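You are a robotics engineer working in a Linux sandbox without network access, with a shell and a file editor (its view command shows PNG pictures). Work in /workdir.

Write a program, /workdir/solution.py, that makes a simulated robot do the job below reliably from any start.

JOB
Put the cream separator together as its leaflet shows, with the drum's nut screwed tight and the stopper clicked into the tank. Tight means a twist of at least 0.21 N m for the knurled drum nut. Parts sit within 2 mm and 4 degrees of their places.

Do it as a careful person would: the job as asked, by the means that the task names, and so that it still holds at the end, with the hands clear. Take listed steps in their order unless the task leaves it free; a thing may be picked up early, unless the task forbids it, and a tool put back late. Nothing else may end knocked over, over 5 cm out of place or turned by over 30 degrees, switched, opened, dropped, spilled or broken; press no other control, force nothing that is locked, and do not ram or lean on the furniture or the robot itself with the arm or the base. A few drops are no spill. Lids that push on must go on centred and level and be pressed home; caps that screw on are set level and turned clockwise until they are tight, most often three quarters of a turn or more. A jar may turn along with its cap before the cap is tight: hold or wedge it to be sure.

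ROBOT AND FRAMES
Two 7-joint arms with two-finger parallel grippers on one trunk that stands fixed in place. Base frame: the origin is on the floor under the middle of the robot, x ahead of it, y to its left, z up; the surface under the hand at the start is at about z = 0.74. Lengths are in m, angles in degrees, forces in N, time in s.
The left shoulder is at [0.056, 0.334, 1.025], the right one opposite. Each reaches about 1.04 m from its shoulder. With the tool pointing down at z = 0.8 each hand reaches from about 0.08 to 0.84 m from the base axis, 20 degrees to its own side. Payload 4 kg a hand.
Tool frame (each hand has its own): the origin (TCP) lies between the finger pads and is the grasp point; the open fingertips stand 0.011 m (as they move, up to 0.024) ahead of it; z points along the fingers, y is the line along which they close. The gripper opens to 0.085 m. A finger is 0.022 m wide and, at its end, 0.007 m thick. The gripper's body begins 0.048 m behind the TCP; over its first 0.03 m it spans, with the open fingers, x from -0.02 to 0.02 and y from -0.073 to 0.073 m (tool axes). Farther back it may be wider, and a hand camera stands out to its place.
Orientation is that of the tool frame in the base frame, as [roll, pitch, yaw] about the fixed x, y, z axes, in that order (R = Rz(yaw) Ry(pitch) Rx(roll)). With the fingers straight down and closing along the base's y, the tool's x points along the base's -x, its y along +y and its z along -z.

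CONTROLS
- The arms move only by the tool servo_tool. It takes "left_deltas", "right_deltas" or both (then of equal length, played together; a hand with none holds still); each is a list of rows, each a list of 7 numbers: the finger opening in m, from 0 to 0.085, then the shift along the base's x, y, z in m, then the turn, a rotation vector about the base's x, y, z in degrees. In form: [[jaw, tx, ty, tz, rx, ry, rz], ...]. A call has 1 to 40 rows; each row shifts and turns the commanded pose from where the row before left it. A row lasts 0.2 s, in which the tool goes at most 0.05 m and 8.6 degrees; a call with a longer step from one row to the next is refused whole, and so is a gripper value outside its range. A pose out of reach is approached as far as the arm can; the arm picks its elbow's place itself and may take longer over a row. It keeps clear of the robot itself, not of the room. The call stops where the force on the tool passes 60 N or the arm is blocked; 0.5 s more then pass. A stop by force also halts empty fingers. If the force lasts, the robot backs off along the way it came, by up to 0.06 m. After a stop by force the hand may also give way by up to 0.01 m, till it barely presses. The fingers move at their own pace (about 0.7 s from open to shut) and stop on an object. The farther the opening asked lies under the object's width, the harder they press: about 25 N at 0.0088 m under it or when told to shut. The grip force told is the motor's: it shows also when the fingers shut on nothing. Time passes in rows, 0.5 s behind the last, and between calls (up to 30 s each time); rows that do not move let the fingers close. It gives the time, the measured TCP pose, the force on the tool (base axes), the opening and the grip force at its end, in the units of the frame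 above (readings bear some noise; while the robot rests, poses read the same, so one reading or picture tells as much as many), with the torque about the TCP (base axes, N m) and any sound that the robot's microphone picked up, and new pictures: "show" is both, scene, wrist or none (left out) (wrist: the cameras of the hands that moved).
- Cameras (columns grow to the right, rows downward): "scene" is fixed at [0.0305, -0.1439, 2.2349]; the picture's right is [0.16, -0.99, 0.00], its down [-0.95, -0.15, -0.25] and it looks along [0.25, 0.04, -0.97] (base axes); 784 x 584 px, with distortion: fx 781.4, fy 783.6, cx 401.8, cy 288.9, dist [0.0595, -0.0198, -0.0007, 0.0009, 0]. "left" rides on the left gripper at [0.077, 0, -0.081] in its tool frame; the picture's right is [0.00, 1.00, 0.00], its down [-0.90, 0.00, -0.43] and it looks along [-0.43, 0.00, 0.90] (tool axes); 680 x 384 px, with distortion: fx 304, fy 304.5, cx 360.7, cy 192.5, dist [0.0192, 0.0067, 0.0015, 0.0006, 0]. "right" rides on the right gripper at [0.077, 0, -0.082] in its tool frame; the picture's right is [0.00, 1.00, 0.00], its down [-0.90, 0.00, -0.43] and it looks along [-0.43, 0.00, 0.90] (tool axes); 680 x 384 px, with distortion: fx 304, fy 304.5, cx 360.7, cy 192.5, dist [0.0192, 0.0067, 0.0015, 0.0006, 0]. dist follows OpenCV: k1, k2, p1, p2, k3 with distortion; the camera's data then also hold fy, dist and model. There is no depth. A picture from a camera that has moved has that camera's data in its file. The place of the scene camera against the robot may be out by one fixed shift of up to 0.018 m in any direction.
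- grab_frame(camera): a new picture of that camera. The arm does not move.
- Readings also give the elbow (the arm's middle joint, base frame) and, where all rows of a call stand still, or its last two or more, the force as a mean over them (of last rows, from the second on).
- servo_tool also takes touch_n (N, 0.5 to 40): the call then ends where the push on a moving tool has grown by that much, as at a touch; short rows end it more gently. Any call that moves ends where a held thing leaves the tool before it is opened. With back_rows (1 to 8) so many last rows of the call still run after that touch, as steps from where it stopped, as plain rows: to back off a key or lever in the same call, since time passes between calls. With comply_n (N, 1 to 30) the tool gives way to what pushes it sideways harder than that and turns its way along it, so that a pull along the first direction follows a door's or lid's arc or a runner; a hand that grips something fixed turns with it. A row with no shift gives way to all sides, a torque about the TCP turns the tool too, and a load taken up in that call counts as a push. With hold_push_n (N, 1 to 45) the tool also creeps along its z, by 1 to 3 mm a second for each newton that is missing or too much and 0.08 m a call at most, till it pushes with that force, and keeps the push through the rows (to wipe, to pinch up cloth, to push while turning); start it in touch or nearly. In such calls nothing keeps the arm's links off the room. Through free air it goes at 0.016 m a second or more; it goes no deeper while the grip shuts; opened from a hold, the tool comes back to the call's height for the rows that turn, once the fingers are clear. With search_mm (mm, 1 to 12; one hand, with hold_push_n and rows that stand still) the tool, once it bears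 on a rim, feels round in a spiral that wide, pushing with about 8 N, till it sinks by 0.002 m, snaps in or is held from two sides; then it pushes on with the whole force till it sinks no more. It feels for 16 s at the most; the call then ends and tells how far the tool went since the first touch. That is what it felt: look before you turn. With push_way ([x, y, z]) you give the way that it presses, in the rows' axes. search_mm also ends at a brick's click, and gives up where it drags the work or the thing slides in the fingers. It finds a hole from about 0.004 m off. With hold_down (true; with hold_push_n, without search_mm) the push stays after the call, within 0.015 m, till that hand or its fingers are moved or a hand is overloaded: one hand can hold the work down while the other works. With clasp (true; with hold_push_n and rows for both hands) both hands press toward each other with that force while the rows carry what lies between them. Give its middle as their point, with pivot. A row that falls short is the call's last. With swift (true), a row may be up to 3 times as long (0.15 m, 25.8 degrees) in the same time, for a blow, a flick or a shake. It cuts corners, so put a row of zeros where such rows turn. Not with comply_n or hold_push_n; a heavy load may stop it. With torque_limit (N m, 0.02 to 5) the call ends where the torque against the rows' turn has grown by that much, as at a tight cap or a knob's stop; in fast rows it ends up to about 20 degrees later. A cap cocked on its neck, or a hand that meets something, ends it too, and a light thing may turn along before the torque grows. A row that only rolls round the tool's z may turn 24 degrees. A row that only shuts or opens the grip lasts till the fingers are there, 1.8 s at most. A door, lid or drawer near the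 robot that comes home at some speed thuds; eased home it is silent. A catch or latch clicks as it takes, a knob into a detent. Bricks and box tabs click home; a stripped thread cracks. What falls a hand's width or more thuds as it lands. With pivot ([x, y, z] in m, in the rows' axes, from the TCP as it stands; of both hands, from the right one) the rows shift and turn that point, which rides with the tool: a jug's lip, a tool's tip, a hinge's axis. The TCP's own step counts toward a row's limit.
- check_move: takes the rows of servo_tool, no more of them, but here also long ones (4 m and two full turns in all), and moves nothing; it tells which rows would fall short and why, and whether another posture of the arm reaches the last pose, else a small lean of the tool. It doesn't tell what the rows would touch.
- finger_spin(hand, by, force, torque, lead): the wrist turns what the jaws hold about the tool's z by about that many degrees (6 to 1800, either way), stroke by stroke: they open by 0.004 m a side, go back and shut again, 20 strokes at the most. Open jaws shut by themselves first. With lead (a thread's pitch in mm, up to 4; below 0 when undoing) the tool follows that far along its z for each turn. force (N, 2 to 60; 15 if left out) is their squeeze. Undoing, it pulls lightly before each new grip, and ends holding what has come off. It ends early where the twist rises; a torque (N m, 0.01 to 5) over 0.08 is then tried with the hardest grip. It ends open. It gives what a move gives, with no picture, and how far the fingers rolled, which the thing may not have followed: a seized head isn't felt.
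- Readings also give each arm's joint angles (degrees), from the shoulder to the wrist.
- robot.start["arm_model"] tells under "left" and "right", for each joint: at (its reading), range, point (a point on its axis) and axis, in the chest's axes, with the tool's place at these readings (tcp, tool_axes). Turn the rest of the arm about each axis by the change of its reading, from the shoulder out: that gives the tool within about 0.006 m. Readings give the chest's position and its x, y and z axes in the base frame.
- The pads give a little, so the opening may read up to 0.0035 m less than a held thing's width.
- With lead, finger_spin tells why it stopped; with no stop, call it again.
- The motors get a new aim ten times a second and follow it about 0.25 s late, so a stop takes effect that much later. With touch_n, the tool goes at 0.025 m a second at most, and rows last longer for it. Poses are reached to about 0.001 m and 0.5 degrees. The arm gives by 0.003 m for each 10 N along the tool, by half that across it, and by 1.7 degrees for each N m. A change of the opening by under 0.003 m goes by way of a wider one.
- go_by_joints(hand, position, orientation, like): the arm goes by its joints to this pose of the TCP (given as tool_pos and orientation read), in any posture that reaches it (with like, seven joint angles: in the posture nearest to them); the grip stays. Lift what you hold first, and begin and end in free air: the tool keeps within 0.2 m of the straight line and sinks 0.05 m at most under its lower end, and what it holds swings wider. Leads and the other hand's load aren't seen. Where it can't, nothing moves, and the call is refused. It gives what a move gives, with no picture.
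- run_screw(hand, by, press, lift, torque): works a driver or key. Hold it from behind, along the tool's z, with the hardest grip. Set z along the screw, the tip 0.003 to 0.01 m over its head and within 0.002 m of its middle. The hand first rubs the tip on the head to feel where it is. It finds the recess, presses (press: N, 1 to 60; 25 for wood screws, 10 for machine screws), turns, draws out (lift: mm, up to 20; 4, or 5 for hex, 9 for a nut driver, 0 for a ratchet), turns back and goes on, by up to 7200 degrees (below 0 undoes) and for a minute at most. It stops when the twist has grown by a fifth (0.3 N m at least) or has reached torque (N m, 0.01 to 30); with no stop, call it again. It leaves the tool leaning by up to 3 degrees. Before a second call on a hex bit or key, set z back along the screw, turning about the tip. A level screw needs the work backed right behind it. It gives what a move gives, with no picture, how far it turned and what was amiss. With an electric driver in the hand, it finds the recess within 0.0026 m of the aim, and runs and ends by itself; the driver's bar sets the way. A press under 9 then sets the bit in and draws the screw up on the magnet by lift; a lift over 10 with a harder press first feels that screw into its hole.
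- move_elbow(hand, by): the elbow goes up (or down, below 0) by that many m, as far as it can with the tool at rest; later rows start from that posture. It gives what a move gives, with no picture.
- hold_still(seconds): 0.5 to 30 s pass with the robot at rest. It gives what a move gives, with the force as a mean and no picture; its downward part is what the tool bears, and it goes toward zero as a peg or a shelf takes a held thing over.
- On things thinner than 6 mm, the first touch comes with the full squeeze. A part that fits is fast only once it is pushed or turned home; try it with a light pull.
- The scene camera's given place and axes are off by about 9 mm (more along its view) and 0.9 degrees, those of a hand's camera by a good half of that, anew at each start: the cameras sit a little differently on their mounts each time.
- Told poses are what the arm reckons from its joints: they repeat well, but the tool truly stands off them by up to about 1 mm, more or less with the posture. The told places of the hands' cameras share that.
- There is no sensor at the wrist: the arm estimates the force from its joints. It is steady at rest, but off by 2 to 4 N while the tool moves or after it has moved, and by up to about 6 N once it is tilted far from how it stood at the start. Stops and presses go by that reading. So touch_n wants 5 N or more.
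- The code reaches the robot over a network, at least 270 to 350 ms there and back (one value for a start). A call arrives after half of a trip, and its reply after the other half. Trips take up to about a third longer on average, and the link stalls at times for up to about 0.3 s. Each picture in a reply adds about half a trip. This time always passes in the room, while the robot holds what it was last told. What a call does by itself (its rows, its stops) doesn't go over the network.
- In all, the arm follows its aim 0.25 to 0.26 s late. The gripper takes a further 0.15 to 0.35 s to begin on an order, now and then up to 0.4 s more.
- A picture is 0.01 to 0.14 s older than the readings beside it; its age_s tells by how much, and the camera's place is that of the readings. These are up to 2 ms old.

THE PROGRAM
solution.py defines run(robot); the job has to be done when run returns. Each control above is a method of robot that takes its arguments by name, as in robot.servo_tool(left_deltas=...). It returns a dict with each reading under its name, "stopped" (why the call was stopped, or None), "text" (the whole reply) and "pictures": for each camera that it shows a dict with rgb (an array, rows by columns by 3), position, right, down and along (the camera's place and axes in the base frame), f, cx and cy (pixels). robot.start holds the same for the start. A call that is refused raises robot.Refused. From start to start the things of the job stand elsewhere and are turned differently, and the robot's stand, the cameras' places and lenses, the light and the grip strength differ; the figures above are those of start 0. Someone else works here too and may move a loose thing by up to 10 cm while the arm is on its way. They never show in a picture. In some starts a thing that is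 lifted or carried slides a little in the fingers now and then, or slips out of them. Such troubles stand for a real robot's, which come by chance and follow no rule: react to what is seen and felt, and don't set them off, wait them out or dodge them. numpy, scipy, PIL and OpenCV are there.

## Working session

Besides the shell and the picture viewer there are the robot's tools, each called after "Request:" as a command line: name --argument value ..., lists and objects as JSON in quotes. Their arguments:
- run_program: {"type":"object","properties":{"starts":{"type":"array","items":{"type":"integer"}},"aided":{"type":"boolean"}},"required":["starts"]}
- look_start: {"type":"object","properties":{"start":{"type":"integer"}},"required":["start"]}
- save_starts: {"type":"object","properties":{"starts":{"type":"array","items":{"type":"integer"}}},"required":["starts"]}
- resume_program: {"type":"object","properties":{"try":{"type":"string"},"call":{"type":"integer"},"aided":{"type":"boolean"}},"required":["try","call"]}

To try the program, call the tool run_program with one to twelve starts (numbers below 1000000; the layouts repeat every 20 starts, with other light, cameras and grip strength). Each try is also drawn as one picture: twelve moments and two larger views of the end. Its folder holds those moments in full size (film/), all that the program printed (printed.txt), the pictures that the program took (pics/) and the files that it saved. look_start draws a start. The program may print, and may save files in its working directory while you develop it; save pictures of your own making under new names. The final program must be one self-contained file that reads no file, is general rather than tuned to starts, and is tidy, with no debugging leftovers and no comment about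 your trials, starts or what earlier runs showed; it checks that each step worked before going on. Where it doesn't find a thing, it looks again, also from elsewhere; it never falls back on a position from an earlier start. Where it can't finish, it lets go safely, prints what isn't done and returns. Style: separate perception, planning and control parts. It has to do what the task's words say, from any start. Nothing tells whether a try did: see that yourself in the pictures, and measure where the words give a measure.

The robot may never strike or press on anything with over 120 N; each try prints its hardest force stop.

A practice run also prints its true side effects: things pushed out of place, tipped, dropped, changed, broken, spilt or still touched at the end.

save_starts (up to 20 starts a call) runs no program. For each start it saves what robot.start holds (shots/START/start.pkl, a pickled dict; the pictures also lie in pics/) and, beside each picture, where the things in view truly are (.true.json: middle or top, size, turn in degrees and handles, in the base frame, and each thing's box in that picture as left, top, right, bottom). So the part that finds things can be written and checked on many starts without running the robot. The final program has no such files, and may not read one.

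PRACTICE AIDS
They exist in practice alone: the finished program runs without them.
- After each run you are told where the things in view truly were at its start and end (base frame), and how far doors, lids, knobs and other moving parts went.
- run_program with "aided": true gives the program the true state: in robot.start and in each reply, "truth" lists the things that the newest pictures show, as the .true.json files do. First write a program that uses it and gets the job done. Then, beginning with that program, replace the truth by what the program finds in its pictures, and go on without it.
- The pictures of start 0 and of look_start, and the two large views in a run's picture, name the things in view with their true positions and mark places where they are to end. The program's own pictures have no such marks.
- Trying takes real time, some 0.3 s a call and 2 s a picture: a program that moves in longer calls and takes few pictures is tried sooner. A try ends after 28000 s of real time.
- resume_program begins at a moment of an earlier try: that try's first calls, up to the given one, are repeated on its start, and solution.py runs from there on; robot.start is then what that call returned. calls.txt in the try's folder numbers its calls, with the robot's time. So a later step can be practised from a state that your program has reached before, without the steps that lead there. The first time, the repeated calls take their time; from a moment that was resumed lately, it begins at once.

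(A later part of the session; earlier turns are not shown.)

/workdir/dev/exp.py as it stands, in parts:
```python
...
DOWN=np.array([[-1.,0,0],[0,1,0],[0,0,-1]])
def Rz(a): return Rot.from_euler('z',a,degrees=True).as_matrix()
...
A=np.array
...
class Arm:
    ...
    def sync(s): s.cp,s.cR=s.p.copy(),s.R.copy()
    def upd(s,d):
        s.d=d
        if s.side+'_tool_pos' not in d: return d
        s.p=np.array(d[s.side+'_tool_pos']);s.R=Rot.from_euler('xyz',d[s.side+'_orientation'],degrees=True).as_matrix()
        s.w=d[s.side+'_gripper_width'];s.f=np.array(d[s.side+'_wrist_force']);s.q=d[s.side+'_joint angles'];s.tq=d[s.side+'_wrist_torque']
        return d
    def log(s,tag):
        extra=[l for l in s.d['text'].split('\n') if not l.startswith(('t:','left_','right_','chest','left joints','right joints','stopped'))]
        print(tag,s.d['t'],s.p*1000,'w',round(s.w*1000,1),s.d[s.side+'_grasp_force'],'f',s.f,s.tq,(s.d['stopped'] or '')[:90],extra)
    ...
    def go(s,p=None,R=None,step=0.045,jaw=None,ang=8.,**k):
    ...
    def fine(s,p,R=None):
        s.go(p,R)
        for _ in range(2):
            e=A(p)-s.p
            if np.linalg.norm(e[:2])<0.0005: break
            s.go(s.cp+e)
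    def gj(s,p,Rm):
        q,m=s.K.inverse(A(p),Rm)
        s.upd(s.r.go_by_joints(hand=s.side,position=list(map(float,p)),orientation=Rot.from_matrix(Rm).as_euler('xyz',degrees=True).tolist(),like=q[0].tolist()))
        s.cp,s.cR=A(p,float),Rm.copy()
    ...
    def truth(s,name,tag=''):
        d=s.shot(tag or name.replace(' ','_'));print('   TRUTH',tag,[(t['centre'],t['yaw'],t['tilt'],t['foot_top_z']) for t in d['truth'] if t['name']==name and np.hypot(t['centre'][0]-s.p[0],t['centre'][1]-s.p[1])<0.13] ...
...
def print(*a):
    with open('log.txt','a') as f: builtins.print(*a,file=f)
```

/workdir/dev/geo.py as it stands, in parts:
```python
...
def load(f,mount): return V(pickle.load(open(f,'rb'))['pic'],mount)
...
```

```bash
cd /workdir && cat dev/geo.py && cat solution.py && cat dev/mont.py
```

```text
import numpy as np, cv2, pickle, json, glob
from scipy.spatial.transform import Rotation as Rot
class V:
    def __init__(s,pic,mount):
        s.pic=pic;s.mount=mount;s.R0=np.array([pic['right'],pic['down'],pic['along']]).T;s.p0=np.array(pic['position'])
        s.R0=Rot.from_matrix(s.R0).as_matrix()
        s.im=cv2.GaussianBlur(pic['rgb'].astype(np.float32),(0,0),0.6)
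        s.gx=cv2.Sobel(s.im,-1,1,0)/8;s.gy=cv2.Sobel(s.im,-1,0,1)/8
        s.dark=cv2.dilate(cv2.morphologyEx((s.im.max(2)<-1).astype('uint8'),cv2.MORPH_OPEN,np.ones((5,5))),np.ones((5,5)))
    def pose(s,m=None):
        m=s.mount if m is None else m
        return s.R0@Rot.from_rotvec(m[3:]).as_matrix(),s.p0+s.R0@m[:3]
    def proj(s,P,m=None):
        R,p=s.pose(m);c=(P-p)@R;x=c[...,0]/c[...,2];y=c[...,1]/c[...,2];k1,k2,p1,p2,k3=s.pic['dist'];r2=x*x+y*y
        g=1+r2*(k1+r2*(k2+r2*k3))
        return np.stack([s.pic['f']*(x*g+2*p1*x*y+p2*(r2+2*x*x))+s.pic['cx'],s.pic['fy']*(y*g+p1*(r2+2*y*y)+2*p2*x*y)+s.pic['cy']],-1)
    def samp(s,im,px):
        sh=px.shape[:-1];px=px.reshape(-1,2).astype(np.float32);n=len(px);w=1000;pad=(-n)%w
        px=np.vstack([px,np.zeros((pad,2),np.float32)]).reshape(-1,w,2)
        o=cv2.remap(im,px,None,cv2.INTER_LINEAR,borderMode=cv2.BORDER_CONSTANT)
        return o.reshape(n+pad,-1)[:n].reshape(sh+(-1,))
    def normal(s,P,T):
        a=s.proj(P);t=s.proj(P+1e-4*T)-a;t/=np.linalg.norm(t,axis=-1,keepdims=True)+1e-12
        return a,np.stack([t[...,1],-t[...,0]],-1)
    def strength(s,a,n):
        return np.linalg.norm(s.samp(s.gx,a)*n[...,:1]+s.samp(s.gy,a)*n[...,1:],axis=-1)
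    def measure(s,P,T,reach):
        a,n=s.normal(P,T);o=np.arange(-reach,reach+.01,.25)
        px=a[:,None]+o[None,:,None]*n[:,None];g=s.strength(px,n[:,None])
        pk=np.zeros_like(g,bool);pk[:,1:-1]=(g[:,1:-1]>=g[:,:-2])&(g[:,1:-1]>g[:,2:])
        sc=np.where(pk,np.sqrt(g)*np.exp(-.5*(o/reach*1.3)**2),0);i=sc.argmax(1);r=np.arange(len(a))
        ok=(sc[r,i]>0)&(g[r,i]>2.5)&(a[:,0]>4)&(a[:,0]<675)&(a[:,1]>4)&(a[:,1]<379)
        c=a+o[i][:,None]*n
        w=np.arange(-1.5,1.51,.25);gg=s.strength(c[:,None]+w[None,:,None]*n[:,None],n[:,None]);gg=np.maximum(gg-0.6*gg[:,6:7],0)
        c=c+((gg*w).sum(1)/(gg.sum(1)+1e-9))[:,None]*n
        return c,n,ok
def circle(n=90):
    a=np.linspace(0,2*np.pi,n,endpoint=False);return np.stack([np.cos(a),np.sin(a),0*a],1),np.stack([-np.sin(a),np.cos(a),0*a],1)
def load(f,mount): return V(pickle.load(open(f,'rb'))['pic'],mount)
def hough(views,c,rs,zs):
    U,T=circle(72);out=np.zeros((len(zs),len(rs)))
    for v in views:
        P=c+rs[None,:,None,None]*U+zs[:,None,None,None]*np.array([0,0,1.])
        a,n=v.normal(P,T);g=v.strength(a,n);gt=v.strength(a,n[...,::-1]*[1,-1]);g=np.maximum(g-gt,0);out+=(g/(g+6)).mean(-1)
    return out/len(views)
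def ba(views,objs,mount,reaches,free_mount=True,free_circ=(),vis=None):
    """objs: list of dict(c=np.array3, circ=np.array (k,2) shared, fix=sigma)"""
    U,T=circle(72);c0=[o['c'].copy() for o in objs]
    for reach in reaches:
        obs=[]
        for v in views:
            for o in objs:
                for k in range(len(o['circ'])):
                    r,z=o['circ'][k];P=o['c']+r*U+[0,0,z]
                    if ((P-v.pose()[1])@v.pose()[0][:,2]).min()<0.05: continue
                    m,n,ok=v.measure(P,T,reach)
                    if vis: ok&=vis(v,o,k,P)
                    if ok.sum()>10: obs.append((v,o,k,U[ok],m[ok],n[ok]))
        ps=[(mount,i) for i in range(6)] if free_mount else []
        ps+=[(o['c'],i) for o in objs for i in range(2)]+[(c.reshape(-1),i) for c in free_circ for i in range(c.size)]
        def res(): return np.concatenate([((v.proj(o['c']+o['circ'][k][0]*u+[0,0,o['circ'][k][1]])-m)*n).sum(1) for v,o,k,u,m,n in obs])
        r0=res();J=[]
        for a,i in ps: a[i]+=1e-6;J.append((res()-r0)/1e-6);a[i]-=1e-6
        J=np.array(J).T;d=np.zeros(len(ps))
        for _ in range(8):
            r=r0+J@d;w=1/(1+(r/(reach/4))**2)**2
            d=-np.linalg.solve((J.T*w)@J+np.eye(len(ps))*1e4,(J.T*w)@r0)
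        for (a,i),x in zip(ps,d): a[i]+=x
    print('n',len(r),'med',np.median(abs(r)).round(3),'mount',(mount[:3]*1000).round(2),np.degrees(mount[3:]).round(2))
def draw(v,objs,scale=2):
    im=cv2.resize((255*(v.pic['rgb']/255.)**.75).astype('uint8'),None,fx=scale,fy=scale,interpolation=cv2.INTER_CUBIC);U,T=circle(48)
    for o in objs:
        for r,z in o['circ']:
            for p in v.proj(o['c']+r*U+[0,0,z]):
                if abs(p).max()<2000: cv2.circle(im,tuple(int(x) for x in ((p+.5)*scale-.5)*16),16,(0,255,0),-1,cv2.LINE_AA,4)
    return im[::-1,::-1]
import numpy as np, pickle, time
from scipy.spatial.transform import Rotation
Rot=Rotation
np.set_printoptions(precision=1,suppress=True,linewidth=150)
DOWN=np.array([[-1.,0,0],[0,1,0],[0,0,-1]])
def Rz(a): return Rot.from_euler('z',a,degrees=True).as_matrix()
def Ry(a): return Rot.from_euler('y',a,degrees=True).as_matrix()
def Rx(a): return Rot.from_euler('x',a,degrees=True).as_matrix()
CAM_P=np.array([0.077,0,-0.081]); 
CAM_R=np.array([[0,1,0],[-0.902,0,-0.432],[-0.432,0,0.902]]).T
Z=np.array([0,0,1.])
A=np.array
START0=None
class Arm:
    def __init__(s,robot,side):
        s.r=robot;s.side=side;s.upd(robot.start);s.sync();s.jaw=0.085 if s.w>0.08 else 0.0
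        s.K=Kinematics(pickle.load(open('/workdir/shots/0/start.pkl','rb')) if 'arm_model' not in robot.start else robot.start,side)
    def sync(s): s.cp,s.cR=s.p.copy(),s.R.copy()
    def upd(s,d):
        s.d=d
        if s.side+'_tool_pos' not in d: return d
        s.p=np.array(d[s.side+'_tool_pos']);s.R=Rot.from_euler('xyz',d[s.side+'_orientation'],degrees=True).as_matrix()
        s.w=d[s.side+'_gripper_width'];s.f=np.array(d[s.side+'_wrist_force']);s.q=d[s.side+'_joint angles'];s.tq=d[s.side+'_wrist_torque']
        return d
    def log(s,tag):
        extra=[l for l in s.d['text'].split('\n') if not l.startswith(('t:','left_','right_','chest','left joints','right joints','stopped'))]
        print(tag,s.d['t'],s.p*1000,'w',round(s.w*1000,1),s.d[s.side+'_grasp_force'],'f',s.f,s.tq,(s.d['stopped'] or '')[:90],extra)
    def servo(s,rows,**k):
        d=s.upd(s.r.servo_tool(**{s.side+'_deltas':rows},**k))
        if d['stopped'] or 'hold_push_n' in k: s.sync()
        return d
    def go(s,p=None,R=None,step=0.045,jaw=None,ang=8.,**k):
        if jaw is not None: s.jaw=jaw
        p=s.cp if p is None else A(p,float);R=s.cR if R is None else R
        dp=p-s.cp;rv=Rot.from_matrix(R@s.cR.T).as_rotvec(degrees=True)
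        n=int(max(1,np.ceil(np.linalg.norm(dp)/step),np.ceil(np.linalg.norm(rv)/ang)))
        s.cp,s.cR=p.copy(),R.copy()
        rows=[[float(s.jaw),*map(float,dp/n),*map(float,rv/n)]]*n
        while rows:
            d=s.servo(rows[:40],**k);rows=rows[40:]
            if d['stopped']: break
        return d
    def fine(s,p,R=None):
        s.go(p,R)
        for _ in range(2):
            e=A(p)-s.p
            if np.linalg.norm(e[:2])<0.0005: break
            s.go(s.cp+e)
    def gj(s,p,Rm):
        q,m=s.K.inverse(A(p),Rm)
        s.upd(s.r.go_by_joints(hand=s.side,position=list(map(float,p)),orientation=Rot.from_matrix(Rm).as_euler('xyz',degrees=True).tolist(),like=q[0].tolist()))
        s.cp,s.cR=A(p,float),Rm.copy()
    def shot(s,name):
        d=s.servo([[s.jaw,0,0,0,0,0,0]],show='wrist');pic=d['pictures'][s.side]
        pickle.dump(dict(pic=pic,p=s.p,R=s.R,w=s.w,truth=d.get('truth')),open(name+'.pkl','wb'))
        return d
    def truth(s,name,tag=''):
        d=s.shot(tag or name.replace(' ','_'));print('   TRUTH',tag,[(t['centre'],t['yaw'],t['tilt'],t['foot_top_z']) for t in d['truth'] if t['name']==name and np.hypot(t['centre'][0]-s.p[0],t['centre'][1]-s.p[1])<0.13])
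H=A([0.4838,-0.0400,0])
def rotvec_matrix(v):
    """Rotation matrices (..., 3, 3) of rotation vectors (..., 3) in radians."""
    v = np.asarray(v, float)
    return Rotation.from_rotvec(v.reshape(-1, 3)).as_matrix().reshape(v.shape[:-1] + (3, 3))


class Kinematics:
    def __init__(self, start, side):
        model = start["arm_model"][side]
        chest, axes = np.array(start["chest position"]), np.array(start["chest axes"])
        self.zero = np.array(model["at"])
        self.low, self.high = np.array(model["range"]).T
        self.points = chest + np.array(model["point"]) @ axes
        self.axes = np.array(model["axis"]) @ axes
        self.axes /= np.linalg.norm(self.axes, axis=1)[:, None]
        self.tcp = chest + np.array(model["tcp"]) @ axes
        self.tool = Rotation.from_matrix((np.array(model["tool_axes"]) @ axes).T).as_matrix()
        self.sign = np.sign(self.axes[0, 2])

    def forward(self, q):
        q = np.atleast_2d(q)
        turns = rotvec_matrix(np.radians(q - self.zero)[:, :, None] * self.axes)
        R, t = np.tile(np.eye(3), (len(q), 1, 1)), np.zeros((len(q), 3))
        points, axes = [], []
        for j in range(7):
            points.append(R @ self.points[j] + t)
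            axes.append(R @ self.axes[j])
            R = R @ turns[:, j]
            t = points[-1] - R @ self.points[j]
        return R @ self.tcp + t, R @ self.tool, np.stack(points, 1), np.stack(axes, 1)

    def inverse(self, p, R, swivel=0.0):
        p, R = np.atleast_2d(p), np.reshape(R, (-1, 3, 3))
        reach = p - 0.309 * R[:, :, 2] - self.points[1]
        q = np.tile([0.0, 30.0, swivel, 80.0, 0.0, 70.0, 0.0], (len(p), 1))
        q[:, 0] = self.sign * np.degrees(np.arctan2(reach[:, 1], reach[:, 0])) + swivel * 0.5
        x_axis = self.forward(q)[1][:, :, 0]
        q[:, 6] = self.sign * np.degrees(np.arctan2(R[:, 1, 0], R[:, 0, 0]) - np.arctan2(x_axis[:, 1], x_axis[:, 0]))
        free = [0, 1, 3, 4, 5, 6]
        for _ in range(25):
            tcp, tool, points, axes = self.forward(q)
            error = np.hstack([p - tcp, 0.3 * Rotation.from_matrix(R @ tool.transpose(0, 2, 1)).as_rotvec()])
            J = np.concatenate([np.cross(axes, tcp[:, None] - points), 0.3 * axes], 2)[:, free]
            step = np.linalg.solve(J @ J.transpose(0, 2, 1) + 1e-4 * np.eye(6), J @ error[:, :, None])[:, :, 0]
            step *= np.minimum(1, 0.4 / (np.abs(step).max(1, keepdims=True) + 1e-9))
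            q[:, free] += np.degrees(step)
            q[:, 3] = np.maximum(q[:, 3], 3.0)
        q[:, 6] = (q[:, 6] + 180) % 360 - 180
        margin = np.minimum(q - self.low, self.high - q).min(1)
        return q, np.where(np.abs(error).max(1) < 3e-4, margin, -1.0)
import builtins
def print(*a):
    with open('log.txt','a') as f: builtins.print(*a,file=f)
def run(robot):
    L=Arm(robot,'left');L.jaw=0.045
    x,y=0.595,0.029
    Rn=Rz(212)@DOWN
    L.go([x,y,0.95],Rn);L.go([x,y,0.80]);L.fine([x,y,0.7655]);L.go(jaw=0.0);L.log('nut grip')
    L.go([x,y,0.95]);L.truth('knurled drum nut','nut_held');L.go(H+Z*0.95,Rz(150)@DOWN);L.fine(H+Z*0.935);L.truth('knurled drum nut','nut_over')
    L.go(H+Z*0.90,step=0.002,touch_n=6);L.log('nut touch');L.truth('knurled drum nut','nut_touch')
    for i in range(3):
        L.servo([[0,0,0,0,0,0,-8]]*6,hold_push_n=4,torque_limit=0.3);L.log('turn');L.truth('knurled drum nut','nut_turn%d'%i)
    for i in range(4):
        d=L.upd(robot.finger_spin(hand='left',by=360,force=15,torque=0.3,lead=2.0));L.sync();L.log('spin');L.jaw=L.w;L.truth('knurled drum nut','nut_spin%d'%i)
        print({k:v for k,v in d.items() if not k.startswith(('left','right','chest','text','truth','pic'))})
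import pickle,sys,numpy as np
from PIL import Image,ImageDraw
def load(p):
    if p.endswith('.pkl'): return Image.fromarray(pickle.load(open(p,'rb'))['pic']['rgb'])
    return Image.open(p).convert('RGB')
def mont(paths,out,cols=2,scale=1.5,rot=True,gain=1.0):
    ims=[load(p) for p in paths]
    w,h=[int(v*scale) for v in ims[0].size]
    W=Image.new('RGB',(w*cols,h*((len(ims)+cols-1)//cols)))
    for i,(im,p) in enumerate(zip(ims,paths)):
        im=im.resize((w,h),Image.LANCZOS)
        if rot: im=im.rotate(180)
        if gain!=1: im=Image.fromarray((255*(np.asarray(im)/255.)**(1/gain)).astype('uint8'))
        ImageDraw.Draw(im).text((4,4),p.split('/')[-1],fill=(255,255,0))
        W.paste(im,(w*(i%cols),h*(i//cols)))
    W.save(out)
if __name__=='__main__':
    import os
    mont(sys.argv[2:],sys.argv[1],int(os.environ.get('C',2)),float(os.environ.get('S',1.5)),os.environ.get('ROT','1')=='1',float(os.environ.get('G',1)))
```

```bash
cd /workdir && cat runs/009_start0/log.txt; cat runs/009_start0/calls.txt | tail -30; python3 -c "
import json
for t in json.load(open('shots/0/pics/000_scene.true.json' if False else __import__('glob').glob('shots/0/**/*scene*.true.json',recursive=True)[0])) : print(t)
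" | cut -c1-400
```

```text
nut grip 243.0 [595.1  28.8 765.2] w 28.5 24.6 f [-1.  -0.8 -0.5] [0.13, -0.19, 0.05]  []
   TRUTH nut_held [([0.594, 0.028, 0.931], 176.0, 0, [0.925, 0.938])]
   TRUTH nut_over [([0.483, -0.04, 0.917], 115.0, 0, [0.91, 0.923])]
nut touch 253.7 [483.6 -39.9 924.9] w 28.5 24.7 f [-1.3 -3.   0.6] [0.32, -0.22, 0.27] stopped in row 9 (left hand): the force on the tool changed by as much as was asked; the c []
   TRUTH nut_touch [([0.484, -0.04, 0.906], 115.0, 0, [0.9, 0.913])]
turn 257.3 [483.5 -40.  924.7] w 28.5 24.5 f [-1.5 -1.3  3.3] [0.09, 0.07, 0.19]  []
   TRUTH nut_turn0 [([0.484, -0.04, 0.906], 66.0, 0, [0.9, 0.913])]
turn 261.1 [483.5 -40.  924.5] w 28.5 24.7 f [-2.3 -2.8  4. ] [0.27, -0.12, 0.13]  []
   TRUTH nut_turn1 [([0.484, -0.04, 0.906], 18.0, 0, [0.899, 0.912])]
turn 265.4 [483.3 -39.8 924.4] w 28.5 25.3 f [-1.  -0.7  3.1] [0.14, 0.23, 0.22]  []
   TRUTH nut_turn2 [([0.484, -0.04, 0.906], -30.0, 0, [0.899, 0.912])]
spin 299.0 [484.1 -40.2 923.4] w 44.1 0.1 f [-0.2 -3.1  2.4] [0.31, 0.02, 0.12]  ['fingers rolled: 360.0', 'strokes: 3']
   TRUTH nut_spin0 [([0.484, -0.04, 0.904], -30.0, 0, [0.898, 0.911])]
{'stopped': None, 't': 299.0, 'fingers rolled': 360.0, 'strokes': 3}
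spin 333.0 [484.5 -39.3 922.5] w 44.1 0.1 f [-0.2  0.1  1.7] [-0.34, 0.08, 0.11]  ['fingers rolled: 360.0', 'strokes: 3']
   TRUTH nut_spin1 [([0.484, -0.04, 0.903], -30.0, 0, [0.896, 0.909])]
{'stopped': None, 't': 333.0, 'fingers rolled': 360.0, 'strokes': 3}
spin 367.3 [483.3 -39.4 921.3] w 44.1 0.1 f [-1.1 -0.5  0.6] [-0.11, -0.15, 0.18]  ['fingers rolled: 360.0', 'strokes: 3']
   TRUTH nut_spin2 [([0.484, -0.04, 0.901], -30.0, 0, [0.895, 0.908])]
{'stopped': None, 't': 367.3, 'fingers rolled': 360.0, 'strokes': 3}
spin 401.8 [482.9 -39.  920.3] w 44.1 0.1 f [-1.3 -1.1  0.5] [0.19, -0.08, 0.08]  ['fingers rolled: 360.0', 'strokes: 3']
   TRUTH nut_spin3 [([0.484, -0.04, 0.9], -30.0, 0, [0.893, 0.906])]
{'stopped': None, 't': 401.8, 'fingers rolled': 360.0, 'strokes': 3}
130 230.0 s servo_tool
131 234.0 s servo_tool
132 235.1 s servo_tool
133 236.6 s servo_tool
134 238.2 s servo_tool
135 239.3 s servo_tool
136 240.4 s servo_tool
137 241.5 s servo_tool
138 243.0 s servo_tool
139 244.8 s servo_tool
140 245.9 s servo_tool
141 248.6 s servo_tool
142 249.7 s servo_tool
143 250.8 s servo_tool
144 253.7 s servo_tool
145 254.9 s servo_tool
146 257.3 s servo_tool
147 258.3 s servo_tool
148 261.1 s servo_tool
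149 262.1 s servo_tool
150 265.4 s servo_tool
151 266.5 s servo_tool
152 299.0 s finger_spin
153 300.1 s servo_tool
154 333.0 s finger_spin
155 334.1 s servo_tool
156 367.3 s finger_spin
157 368.5 s servo_tool
158 401.8 s finger_spin
159 402.9 s servo_tool
time_s
things
```

View /workdir/start0/pics/000_scene.png

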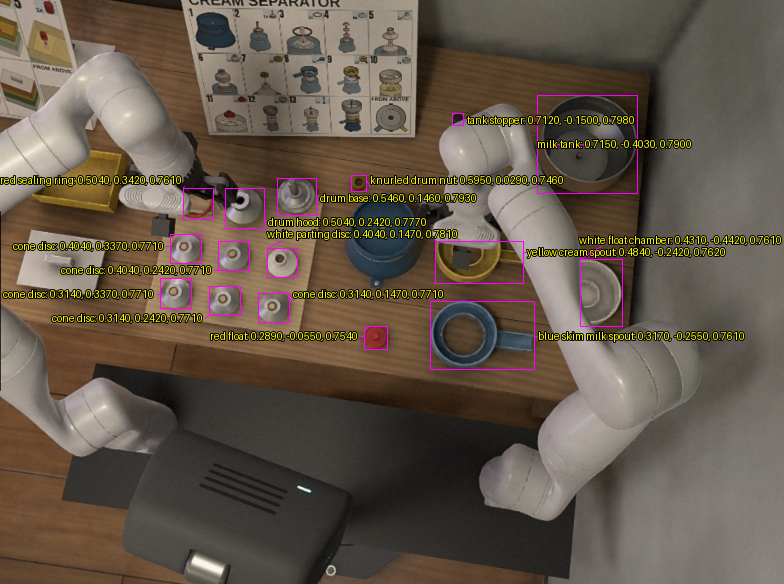

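```bash
cd /workdir && python3 -c "
import json,glob
for t in json.load(open(glob.glob('shots/0/**/*scene*.true.json',recursive=True)[0]))['things'] : print(t)
" | cut -c1-330; ls runs/006_start0 | tr '\n' ' '; ls runs/009_start0 runs/009_start0/pics | tr '\n' ' '
```

```text
{'name': 'drum base', 'centre': [0.546, 0.146, 0.793], 'size': [0.074, 0.074, 0.088], 'yaw': 11.0, 'tilt': 0, 'foot_top_z': [0.749, 0.837], 'box': [277, 178, 316, 215]}
{'name': 'red sealing ring', 'centre': [0.504, 0.342, 0.761], 'size': [0.072, 0.072, 0.005], 'yaw': -90.0, 'tilt': 0, 'foot_top_z': [0.759, 0.764], 'box': [183, 188, 213, 219]}
{'name': 'cone disc', 'centre': [0.314, 0.337, 0.771], 'size': [0.058, 0.057, 0.014], 'yaw': -90.0, 'tilt': 0, 'foot_top_z': [0.764, 0.778], 'box': [160, 278, 191, 308]}
{'name': 'cone disc', 'centre': [0.314, 0.242, 0.771], 'size': [0.058, 0.057, 0.014], 'yaw': -90.0, 'tilt': 0, 'foot_top_z': [0.764, 0.778], 'box': [209, 286, 240, 315]}
{'name': 'cone disc', 'centre': [0.314, 0.147, 0.771], 'size': [0.058, 0.057, 0.014], 'yaw': -90.0, 'tilt': 0, 'foot_top_z': [0.764, 0.778], 'box': [258, 293, 289, 322]}
{'name': 'cone disc', 'centre': [0.404, 0.337, 0.771], 'size': [0.058, 0.057, 0.014], 'yaw': -90.0, 'tilt': 0, 'foot_top_z': [0.764, 0.778], 'box': [170, 234, 201, 263]}
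{'name': 'cone disc', 'centre': [0.404, 0.242, 0.771], 'size': [0.058, 0.057, 0.014], 'yaw': -90.0, 'tilt': 0, 'foot_top_z': [0.764, 0.778], 'box': [218, 241, 249, 270]}
{'name': 'white parting disc', 'centre': [0.404, 0.147, 0.781], 'size': [0.058, 0.057, 0.032], 'yaw': -90.0, 'tilt': 0, 'foot_top_z': [0.764, 0.797], 'box': [267, 248, 297, 277]}
{'name': 'drum hood', 'centre': [0.504, 0.242, 0.777], 'size': [0.073, 0.073, 0.057], 'yaw': -90.0, 'tilt': 0, 'foot_top_z': [0.749, 0.806], 'box': [225, 188, 264, 228]}
{'name': 'blue skim milk spout', 'centre': [0.317, -0.255, 0.761], 'size': [0.195, 0.124, 0.042], 'yaw': -88.0, 'tilt': 0, 'foot_top_z': [0.74, 0.782], 'box': [430, 301, 534, 369]}
{'name': 'yellow cream spout', 'centre': [0.484, -0.242, 0.762], 'size': [0.195, 0.124, 0.045], 'yaw': -88.0, 'tilt': 0, 'foot_top_z': [0.74, 0.785], 'box': [435, 241, 523, 283]}
{'name': 'white float chamber', 'centre': [0.431, -0.442, 0.761], 'size': [0.124, 0.124, 0.043], 'yaw': 99.0, 'tilt': 0, 'foot_top_z': [0.74, 0.783], 'box': [580, 259, 622, 326]}
{'name': 'red float', 'centre': [0.289, -0.055, 0.754], 'size': [0.044, 0.044, 0.028], 'yaw': 82.0, 'tilt': 0, 'foot_top_z': [0.74, 0.768], 'box': [364, 326, 387, 349]}
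{'name': 'milk tank', 'centre': [0.715, -0.403, 0.79], 'size': [0.18, 0.18, 0.1], 'yaw': -92.0, 'tilt': 0, 'foot_top_z': [0.74, 0.84], 'box': [537, 95, 637, 193]}
{'name': 'knurled drum nut', 'centre': [0.595, 0.029, 0.746], 'size': [0.03, 0.029, 0.013], 'yaw': 179.0, 'tilt': 0, 'foot_top_z': [0.74, 0.753], 'box': [351, 175, 366, 191]}
{'name': 'tank stopper', 'centre': [0.712, -0.15, 0.798], 'size': [0.032, 0.032, 0.117], 'yaw': -111.0, 'tilt': 0, 'foot_top_z': [0.74, 0.857], 'box': [452, 113, 463, 125]}
calls.txt film film.png left_disc_170_-30.pkl left_disc_180_0.pkl left_disc_260_0.pkl left_disc_90_0.pkl left_disc_90_20.pkl left_hb_150_10.pkl left_hb_20_0.pkl left_hb_260_0.pkl left_hb_270_-20.pkl left_hb_90_0.pkl left_hb_90_20.pkl left_hous_0_0.pkl left_hous_120_0.pkl left_hous_180_10.pkl left_hous_250_0.pkl left_hous_300_-15.pkl left_hous_60_15.pkl left_ring_270_-10.pkl left_ring_90_10.pkl pics printed.txt right_blue_-270_-10.pkl right_blue_-90_-25.pkl right_blue_-90_0.pkl right_cham_-90_-25.pkl right_float_-170_10.pkl right_float_-270_-20.pkl right_float_-90_0.pkl right_hous_-120_0.pkl right_hous_-180_10.pkl right_hous_-250_0.pkl right_hous_-300_-15.pkl right_hous_-60_15.pkl right_hous_0_0.pkl right_nut_-180_15.pkl right_nut_-270_0.pkl right_nut_-90_15.pkl right_stop_-20_-10.pkl right_stop_-20_-45.pkl right_stop_-300_0.pkl right_stop_-320_-35.pkl right_tank_-130_0.pkl right_tank_-20_-35.pkl right_tank_-30_0.pkl right_tank_-70_-25.pkl right_tank_-90_0.pkl right_yel_-170_10.pkl right_yel_-20_0.pkl right_yel_-270_-10.pkl right_yel_-90_15.pkl solution.py runs/009_start0: calls.txt film film.png log.txt nut_held.pkl nut_over.pkl nut_spin0.pkl nut_spin1.pkl nut_spin2.pkl nut_spin3.pkl nut_touch.pkl nut_turn0.pkl nut_turn1.pkl nut_turn2.pkl pics printed.txt solution.py  runs/009_start0/pics: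 163_left.json 163_left.png 171_left.json 171_left.png 175_left.json 175_left.png 177_left.json 177_left.png 179_left.json 179_left.png 181_left.json 181_left.png 184_left.json 184_left.png 187_left.json 187_left.png 190_left.json 190_left.png 193_left.json 193_left.png 196_left.json 196_left.png 
```

```bash
cd /workdir && R=runs/006_start0; C=2 S=1.2 G=1.3 python3 dev/mont.py v/m.png $R/right_blue_-90_0.pkl $R/right_blue_-90_-25.pkl $R/right_yel_-170_10.pkl $R/right_cham_-90_-25.pkl $R/right_tank_-90_0.pkl $R/right_stop_-20_-45.pkl
```

```text
(no output)
```

View /workdir/v/m.png

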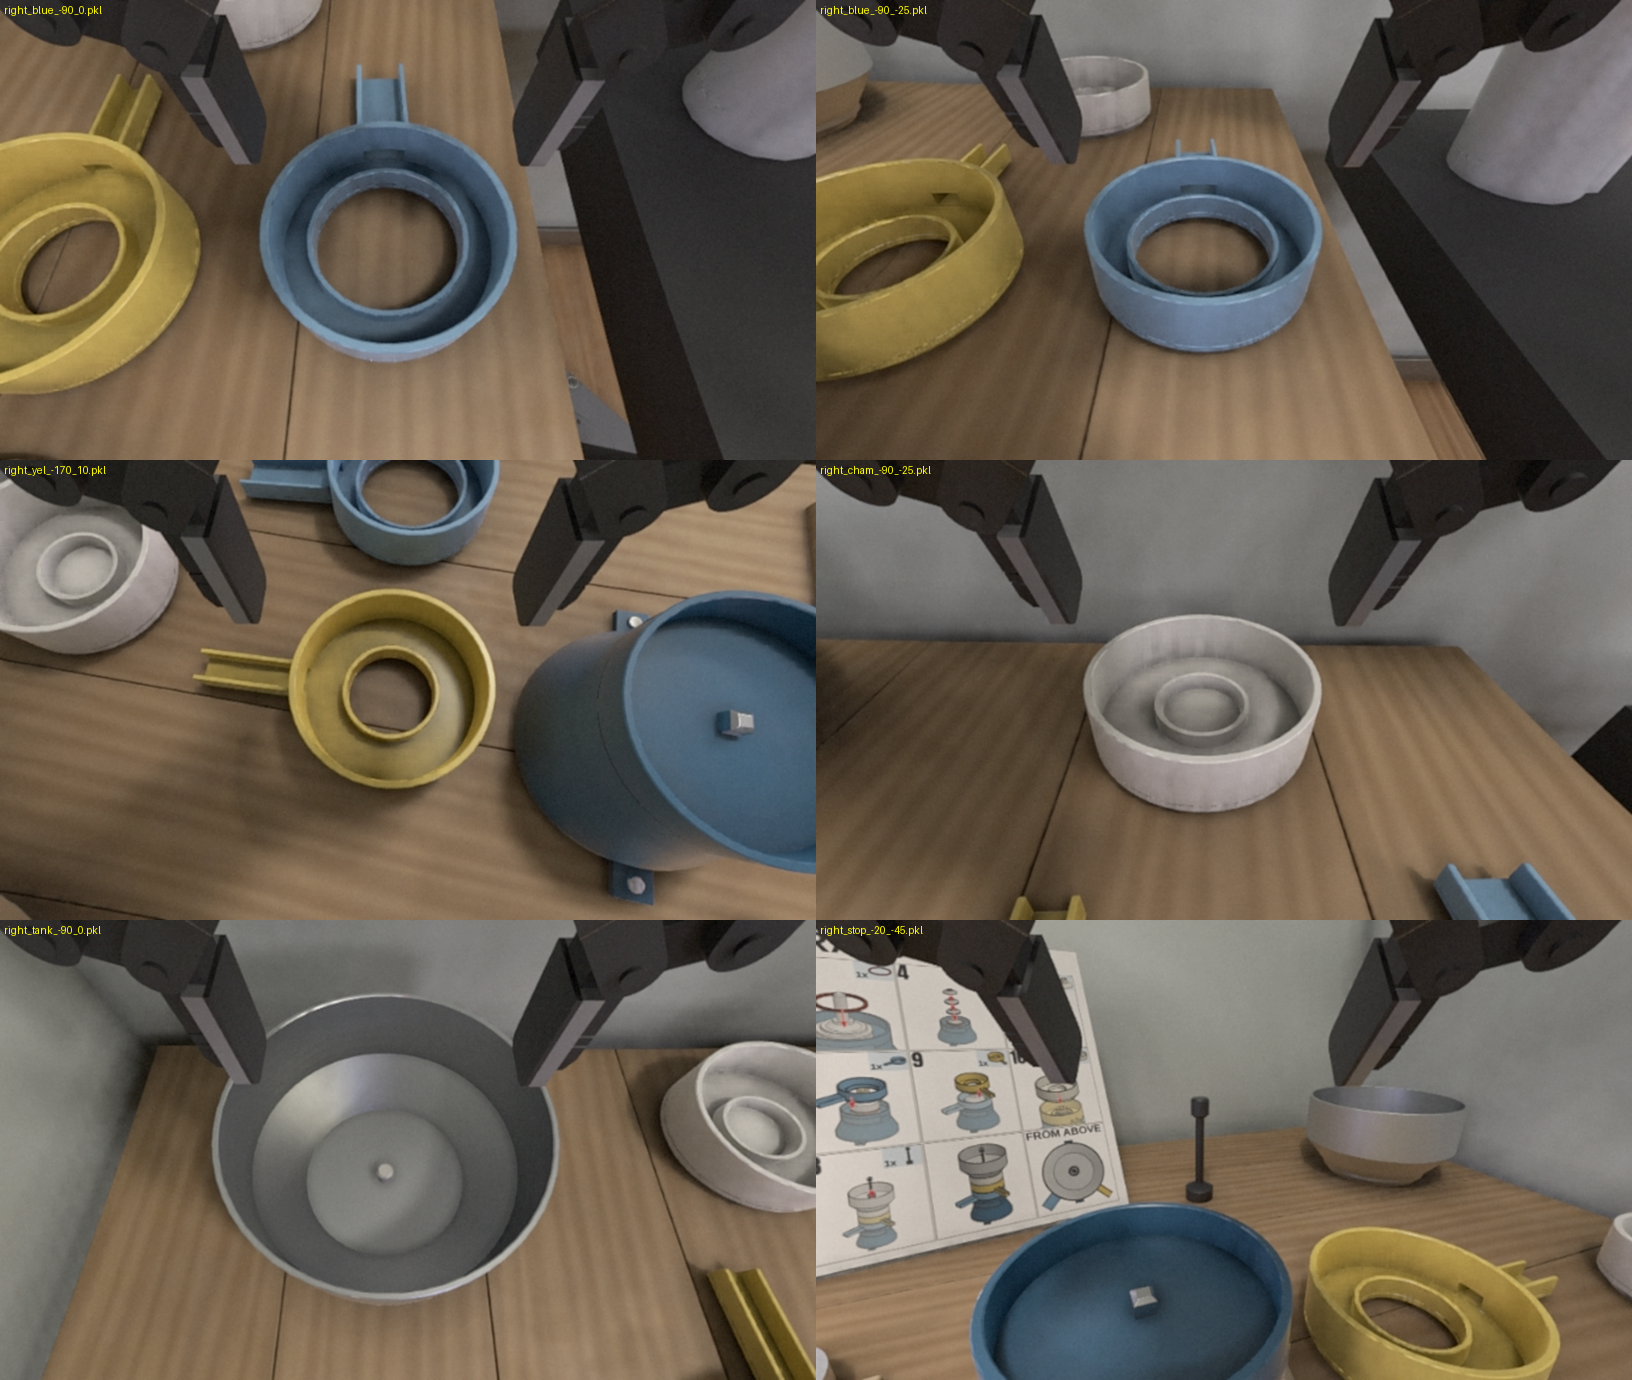

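```bash
cd /workdir && cp dev/exp.py solution.py && cat >> solution.py <<'EOF'
def u(a): return A([np.cos(np.radians(a)),np.sin(np.radians(a)),0])
def run(robot):
    L=Arm(robot,'left');L.jaw=0.044
    for i in range(4):
        d=L.upd(robot.finger_spin(hand='left',by=360,force=15,torque=0.3,lead=1.5));L.sync();L.log('spin');print(d['stopped']);L.jaw=L.w;L.truth('knurled drum nut','nut_spin%d'%i)
        if d['stopped']: break
    L.go(L.cp+Z*0.1,jaw=0.06);L.truth('knurled drum nut','nut_done')
    L.go([0.35,0.35,1.05],Rz(90)@DOWN)
    R=Arm(robot,'right');R.jaw=0.02
    # blue
    c=A([0.317,-0.255,0])-0.0355*u(-88)
    R.gj(c+0.06*u(92)+Z*0.92,Rz(2)@DOWN);R.go(jaw=0.02);R.go(c+0.06*u(92)+Z*0.83);R.truth('blue skim milk spout','blue_pre')
    R.fine(c+0.06*u(92)+Z*0.790);R.go(jaw=0.0);R.log('blue grip');R.truth('blue skim milk spout','blue_grip')
    R.go(R.cp+Z*0.18);R.log('lifted');R.truth('blue skim milk spout','blue_held')
    R.go(H+0.06*u(-45)+Z*0.97,Rz(-135)@DOWN);R.fine(H+0.06*u(-45)+Z*0.90);R.truth('blue skim milk spout','blue_over')
    R.go(R.cp-Z*0.04,step=0.002,touch_n=6);R.log('touch');R.truth('blue skim milk spout','blue_touch')
    R.go(jaw=0.016);R.go(R.cp+Z*0.09);R.truth('blue skim milk spout','blue_placed')
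    # yellow
    c=A([0.484,-0.242,0])-0.0355*u(-88)
    R.go(c+0.06*u(-178)+Z*0.97,Rz(-88)@DOWN,jaw=0.02);R.go(c+0.06*u(-178)+Z*0.83);R.truth('yellow cream spout','yel_pre')
    R.fine(c+0.06*u(-178)+Z*0.786);R.go(jaw=0.0);R.log('yel grip');R.truth('yellow cream spout','yel_grip')
    R.go(R.cp+Z*0.20);R.log('lifted');R.truth('yellow cream spout','yel_held')
    R.go(H+0.06*u(135)+Z*0.98,Rz(-135)@DOWN);R.fine(H+0.06*u(135)+Z*0.93);R.truth('yellow cream spout','yel_over')
    R.go(R.cp-Z*0.04,step=0.002,touch_n=6);R.log('touch');R.truth('yellow cream spout','yel_touch')
    R.go(jaw=0.016);R.go(R.cp+Z*0.09);R.truth('yellow cream spout','yel_placed')
    # chamber
    c=A([0.431,-0.442,0])
    R.go(c+0.06*u(135)+Z*0.99,Rz(-135)@DOWN,jaw=0.02);R.go(c+0.06*u(135)+Z*0.83);R.truth('white float chamber','cham_pre')
    R.fine(c+0.06*u(135)+Z*0.784);R.go(jaw=0.0);R.log('cham grip');R.truth('white float chamber','cham_grip')
    R.go(R.cp+Z*0.21);R.log('lifted');R.truth('white float chamber','cham_held')
    R.go(H+0.06*u(180)+Z*1.0,Rz(-90)@DOWN);R.fine(H+0.06*u(180)+Z*0.965);R.truth('white float chamber','cham_over')
    R.go(R.cp-Z*0.04,step=0.002,touch_n=6);R.log('touch');R.truth('white float chamber','cham_touch')
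    R.go(jaw=0.016);R.go(R.cp+Z*0.07);R.truth('white float chamber','cham_placed')
    # float
    c=A([0.289,-0.055,0])
    R.go(c+Z*1.02,Rz(-90)@DOWN,jaw=0.035);R.go(c+Z*0.82);R.truth('red float','float_pre')
    R.fine(c+Z*0.778);R.go(jaw=0.0);R.log('float grip')
    R.go(R.cp+Z*0.23);R.log('lifted');R.truth('red float','float_held')
    R.go(H+Z*1.0);R.fine(H+Z*0.97);R.truth('red float','float_over')
    R.go(R.cp-Z*0.04,step=0.002,touch_n=6);R.log('touch');R.truth('red float','float_touch')
    R.go(jaw=0.03);R.go(R.cp+Z*0.06);R.truth('red float','float_placed')
    # tank
    c=A([0.715,-0.403,0])
    R.go(c+0.0885*u(150)+Z*1.0,Rz(-120)@DOWN,jaw=0.025);R.go(c+0.0885*u(150)+Z*0.89);R.truth('milk tank','tank_pre')
    R.fine(c+0.0885*u(150)+Z*0.834);R.go(jaw=0.0);R.log('tank grip');R.truth('milk tank','tank_grip')
    R.go(R.cp+Z*0.05);R.log('lifted');R.truth('milk tank','tank_held')
    R.go(A([0.5,-0.3,1.07]),Rz(-90)@DOWN);R.truth('milk tank','tank_held2')
    R.go(H+0.0885*u(180)+Z*1.07,Rz(-90)@DOWN);R.fine(H+0.0885*u(180)+Z*1.055);R.truth('milk tank','tank_over')
    R.go(R.cp-Z*0.04,step=0.002,touch_n=6);R.log('touch');R.truth('milk tank','tank_touch')
    R.go(jaw=0.02);R.go(R.cp+Z*0.07);R.truth('milk tank','tank_placed')
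EOF
```

```text
(no output)
```

Request:
resume_program --try "009_start0" --call 159 --aided true

```text
start 0: the program ran to its end; ended at 627 s after 99 calls; force stops 0; side effects: none; picture: runs/010_start0/film.png
truly, at the start (base frame, m): drum base middle [0.546, 0.146, 0.793], turned 11.0 degrees; red sealing ring middle [0.504, 0.342, 0.761], turned -90.0 degrees; cone disc middle [0.314, 0.337, 0.771], turned -90.0 degrees; cone disc middle [0.314, 0.242, 0.771], turned -90.0 degrees; cone disc middle [0.314, 0.147, 0.771], turned -90.0 degrees; cone disc middle [0.404, 0.337, 0.771], turned -90.0 degrees; cone disc middle [0.404, 0.242, 0.771], turned -90.0 degrees; white parting disc middle [0.404, 0.147, 0.781], turned -90.0 degrees; drum hood middle [0.504, 0.242, 0.777], turned -90.0 degrees; blue skim milk spout middle [0.317, -0.255, 0.761], turned -88.0 degrees; yellow cream spout middle [0.484, -0.242, 0.762], turned -88.0 degrees; white float chamber middle [0.431, -0.442, 0.761], turned 99.0 degrees; red float middle [0.289, -0.055, 0.754], turned 82.0 degrees; milk tank middle [0.715, -0.403, 0.79], turned -92.0 degrees; knurled drum nut middle [0.595, 0.029, 0.746], turned 179.0 degrees; tank stopper middle [0.712, -0.15, 0.798], turned -111.0 degrees
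truly, at the end (base frame, m): drum base middle [0.484, -0.04, 0.859], turned 83.0 degrees; red sealing ring middle [0.484, -0.04, 0.831], turned -98.0 degrees; drum hood middle [0.484, -0.04, 0.862], turned -99.0 degrees; blue skim milk spout middle [0.459, -0.015, 0.849], turned 135.0 degrees; yellow cream spout middle [0.458, -0.064, 0.885], turned -135.0 degrees; white float chamber middle [0.483, -0.039, 0.922], turned 145.0 degrees; red float middle [0.484, -0.04, 0.926], turned 83.0 degrees; milk tank middle [0.697, -0.396, 0.79], turned -92.0 degrees; knurled drum nut middle [0.484, -0.04, 0.897], turned 107.0 degrees; tank stopper middle [0.712, -0.15, 0.798], turned -111.0 degrees; drying board middle [0.414, 0.242, 0.76], turned -90.0 degrees; sprouter lid middle [0.344, 0.57, 0.756], turned -90.0 degrees; yellow seed tray middle [0.514, 0.57, 0.762], turned -90.0 degrees
```

```bash
cd /workdir && cat runs/010_start0/log.txt | cut -c1-260
```

```text
spin 434.1 [483.2 -39.9 922.1] w 44.1 0.2 f [-2.4 -1.   1.3] [-0.02, -0.29, 0.01]  ['fingers rolled: 360.0', 'strokes: 3']
None
   TRUTH nut_spin0 [([0.484, -0.04, 0.898], -30.0, 0, [0.892, 0.905])]
spin 464.5 [483.9 -39.6 921.2] w 43.3 0.1 f [-0.3 -0.8  1.5] [0.12, 0.33, 0.16] the twist at the wrist rose to the torque asked for ['fingers rolled: 224.0', 'strokes: 3']
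the twist at the wrist rose to the torque asked for
   TRUTH nut_spin1 [([0.484, -0.04, 0.897], 107.0, 0, [0.891, 0.904])]
   TRUTH nut_done [([0.484, -0.04, 0.897], 107.0, 0, [0.891, 0.904])]
   TRUTH blue_pre [([0.317, -0.255, 0.761], -88.0, 0, [0.74, 0.782])]
blue grip 483.2 [ 313.6 -159.4  790. ] w 4.9 23.1 f [ 0.6 -1.   1.1] [0.14, 0.02, -0.03]  []
   TRUTH blue_grip [([0.317, -0.254, 0.761], -88.0, 0, [0.74, 0.782])]
lifted 486.3 [ 313.5 -159.4  969.5] w 4.9 22.7 f [ 0.1 -0.4 -1.7] [0.16, -0.31, -0.05]  []
   TRUTH blue_held [([0.317, -0.254, 0.941], -88.0, 0, [0.919, 0.963])]
   TRUTH blue_over [([0.459, -0.014, 0.871], 135.0, 0, [0.849, 0.892])]
touch 500.9 [526.2 -82.6 877.8] w 4.9 22.4 f [ 0.5 -0.7  1.6] [0.06, 0.03, 0.26] stopped in row 15 (right hand): the force on the tool changed by as much as was asked; the []
   TRUTH blue_touch [([0.459, -0.015, 0.849], 135.0, 0, [0.828, 0.87])]
   TRUTH blue_placed [([0.459, -0.015, 0.849], 135.0, 0, [0.828, 0.87])]
   TRUTH yel_pre [([0.484, -0.242, 0.762], -88.0, 0, [0.74, 0.785])]
yel grip 514.1 [ 422.7 -208.6  786. ] w 4.9 23.1 f [-0.3 -0.4  0.5] [0.06, -0.07, 0.16]  []
   TRUTH yel_grip [([0.484, -0.241, 0.763], -88.0, 0, [0.74, 0.785])]
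lifted 517.2 [ 422.4 -208.8  986.8] w 4.9 22.8 f [ 0.3 -1.2 -0.6] [0.15, -0.09, 0.06]  []
   TRUTH yel_held [([0.483, -0.241, 0.963], -88.0, 0, [0.94, 0.985])]
   TRUTH yel_over [([0.458, -0.064, 0.907], -135.0, 0, [0.884, 0.93])]
touch 526.8 [441.8   2.9 908.8] w 4.9 23.0 f [-0.4 -0.5  2. ] [0.07, -0.31, 0.1] stopped in row 14 (right hand): the force on the tool changed by as much as was asked; the []
   TRUTH yel_touch [([0.459, -0.064, 0.886], -135.0, 0, [0.863, 0.908])]
   TRUTH yel_placed [([0.458, -0.064, 0.885], -135.0, 0, [0.863, 0.908])]
   TRUTH cham_pre [([0.431, -0.442, 0.761], 99.0, 0, [0.74, 0.783])]
cham grip 542.2 [ 389.3 -399.4  784.4] w 4.9 23.3 f [-0.5 -0.7  0.2] [-0.03, -0.29, 0.03]  []
   TRUTH cham_grip [([0.431, -0.442, 0.762], 100.0, 0, [0.74, 0.783])]
lifted 545.5 [ 388.7 -398.7  994. ] w 4.9 22.7 f [-0.3 -0.7 -1.4] [0.06, -0.06, 0.01]  []
   TRUTH cham_held [([0.431, -0.441, 0.972], 100.0, 0, [0.95, 0.994])]
   TRUTH cham_over [([0.484, -0.04, 0.943], 145.0, 0, [0.921, 0.964])]
touch 557.8 [423.9 -39.2 944.9] w 4.9 22.0 f [ 0.1 -0.6  1.5] [0.2, -0.23, -0.21] stopped in row 14 (right hand): the force on the tool changed by as much as was asked; the []
   TRUTH cham_touch [([0.483, -0.039, 0.923], 145.0, 0, [0.901, 0.944])]
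   TRUTH cham_placed [([0.483, -0.039, 0.922], 145.0, 0, [0.901, 0.944])]
   TRUTH float_pre [([0.289, -0.055, 0.754], 82.0, 0, [0.74, 0.768])]
float grip 573.0 [290.2 -55.  778.1] w 14.1 24.9 f [ 0.  -0.9  0.4] [0.1, -0.33, 0.02]  []
lifted 575.1 [ 289.1  -55.4 1007.7] w 14.1 24.7 f [ 0.8 -0.1 -0.5] [0.02, 0.04, -0.01]  []
   TRUTH float_held [([0.29, -0.055, 0.984], 83.0, 0, [0.97, 0.998])]
   TRUTH float_over [([0.484, -0.039, 0.946], 83.0, 0, [0.932, 0.96])]
touch 585.5 [483.7 -39.9 949.9] w 14.1 25.1 f [-0.5 -1.2  0.7] [0.01, -0.27, 0.07] stopped in row 14 (right hand): the force on the tool changed by as much as was asked; the []
   TRUTH float_touch [([0.484, -0.04, 0.926], 83.0, 0, [0.912, 0.94])]
   TRUTH float_placed [([0.484, -0.04, 0.926], 83.0, 0, [0.912, 0.94])]
   TRUTH tank_pre [([0.715, -0.403, 0.79], -92.0, 0, [0.74, 0.84])]
tank grip 602.9 [ 638.8 -358.5  833.7] w 1.9 19.3 f [ 0.2 -0.5  1.4] [-0.04, -0.07, -0.01]  []
   TRUTH tank_grip [([0.714, -0.404, 0.79], -93.0, 0, [0.74, 0.84])]
lifted 605.5 [ 638.2 -359.6  883.8] w 0.0 20.2 f [ 1.2 -0.4 -0.4] [0.12, -0.03, 0.33]  []
   TRUTH tank_held [([0.697, -0.396, 0.79], -92.0, 0, [0.74, 0.84])]
   TRUTH tank_held2 []
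   TRUTH tank_over []
touch 621.5 [ 394.7  -40.7 1015.4] w 0.0 20.1 f [ 0.1 -0.6  0.6] [0.05, -0.14, 0.09]  []
   TRUTH tank_touch []
   TRUTH tank_placed []
```

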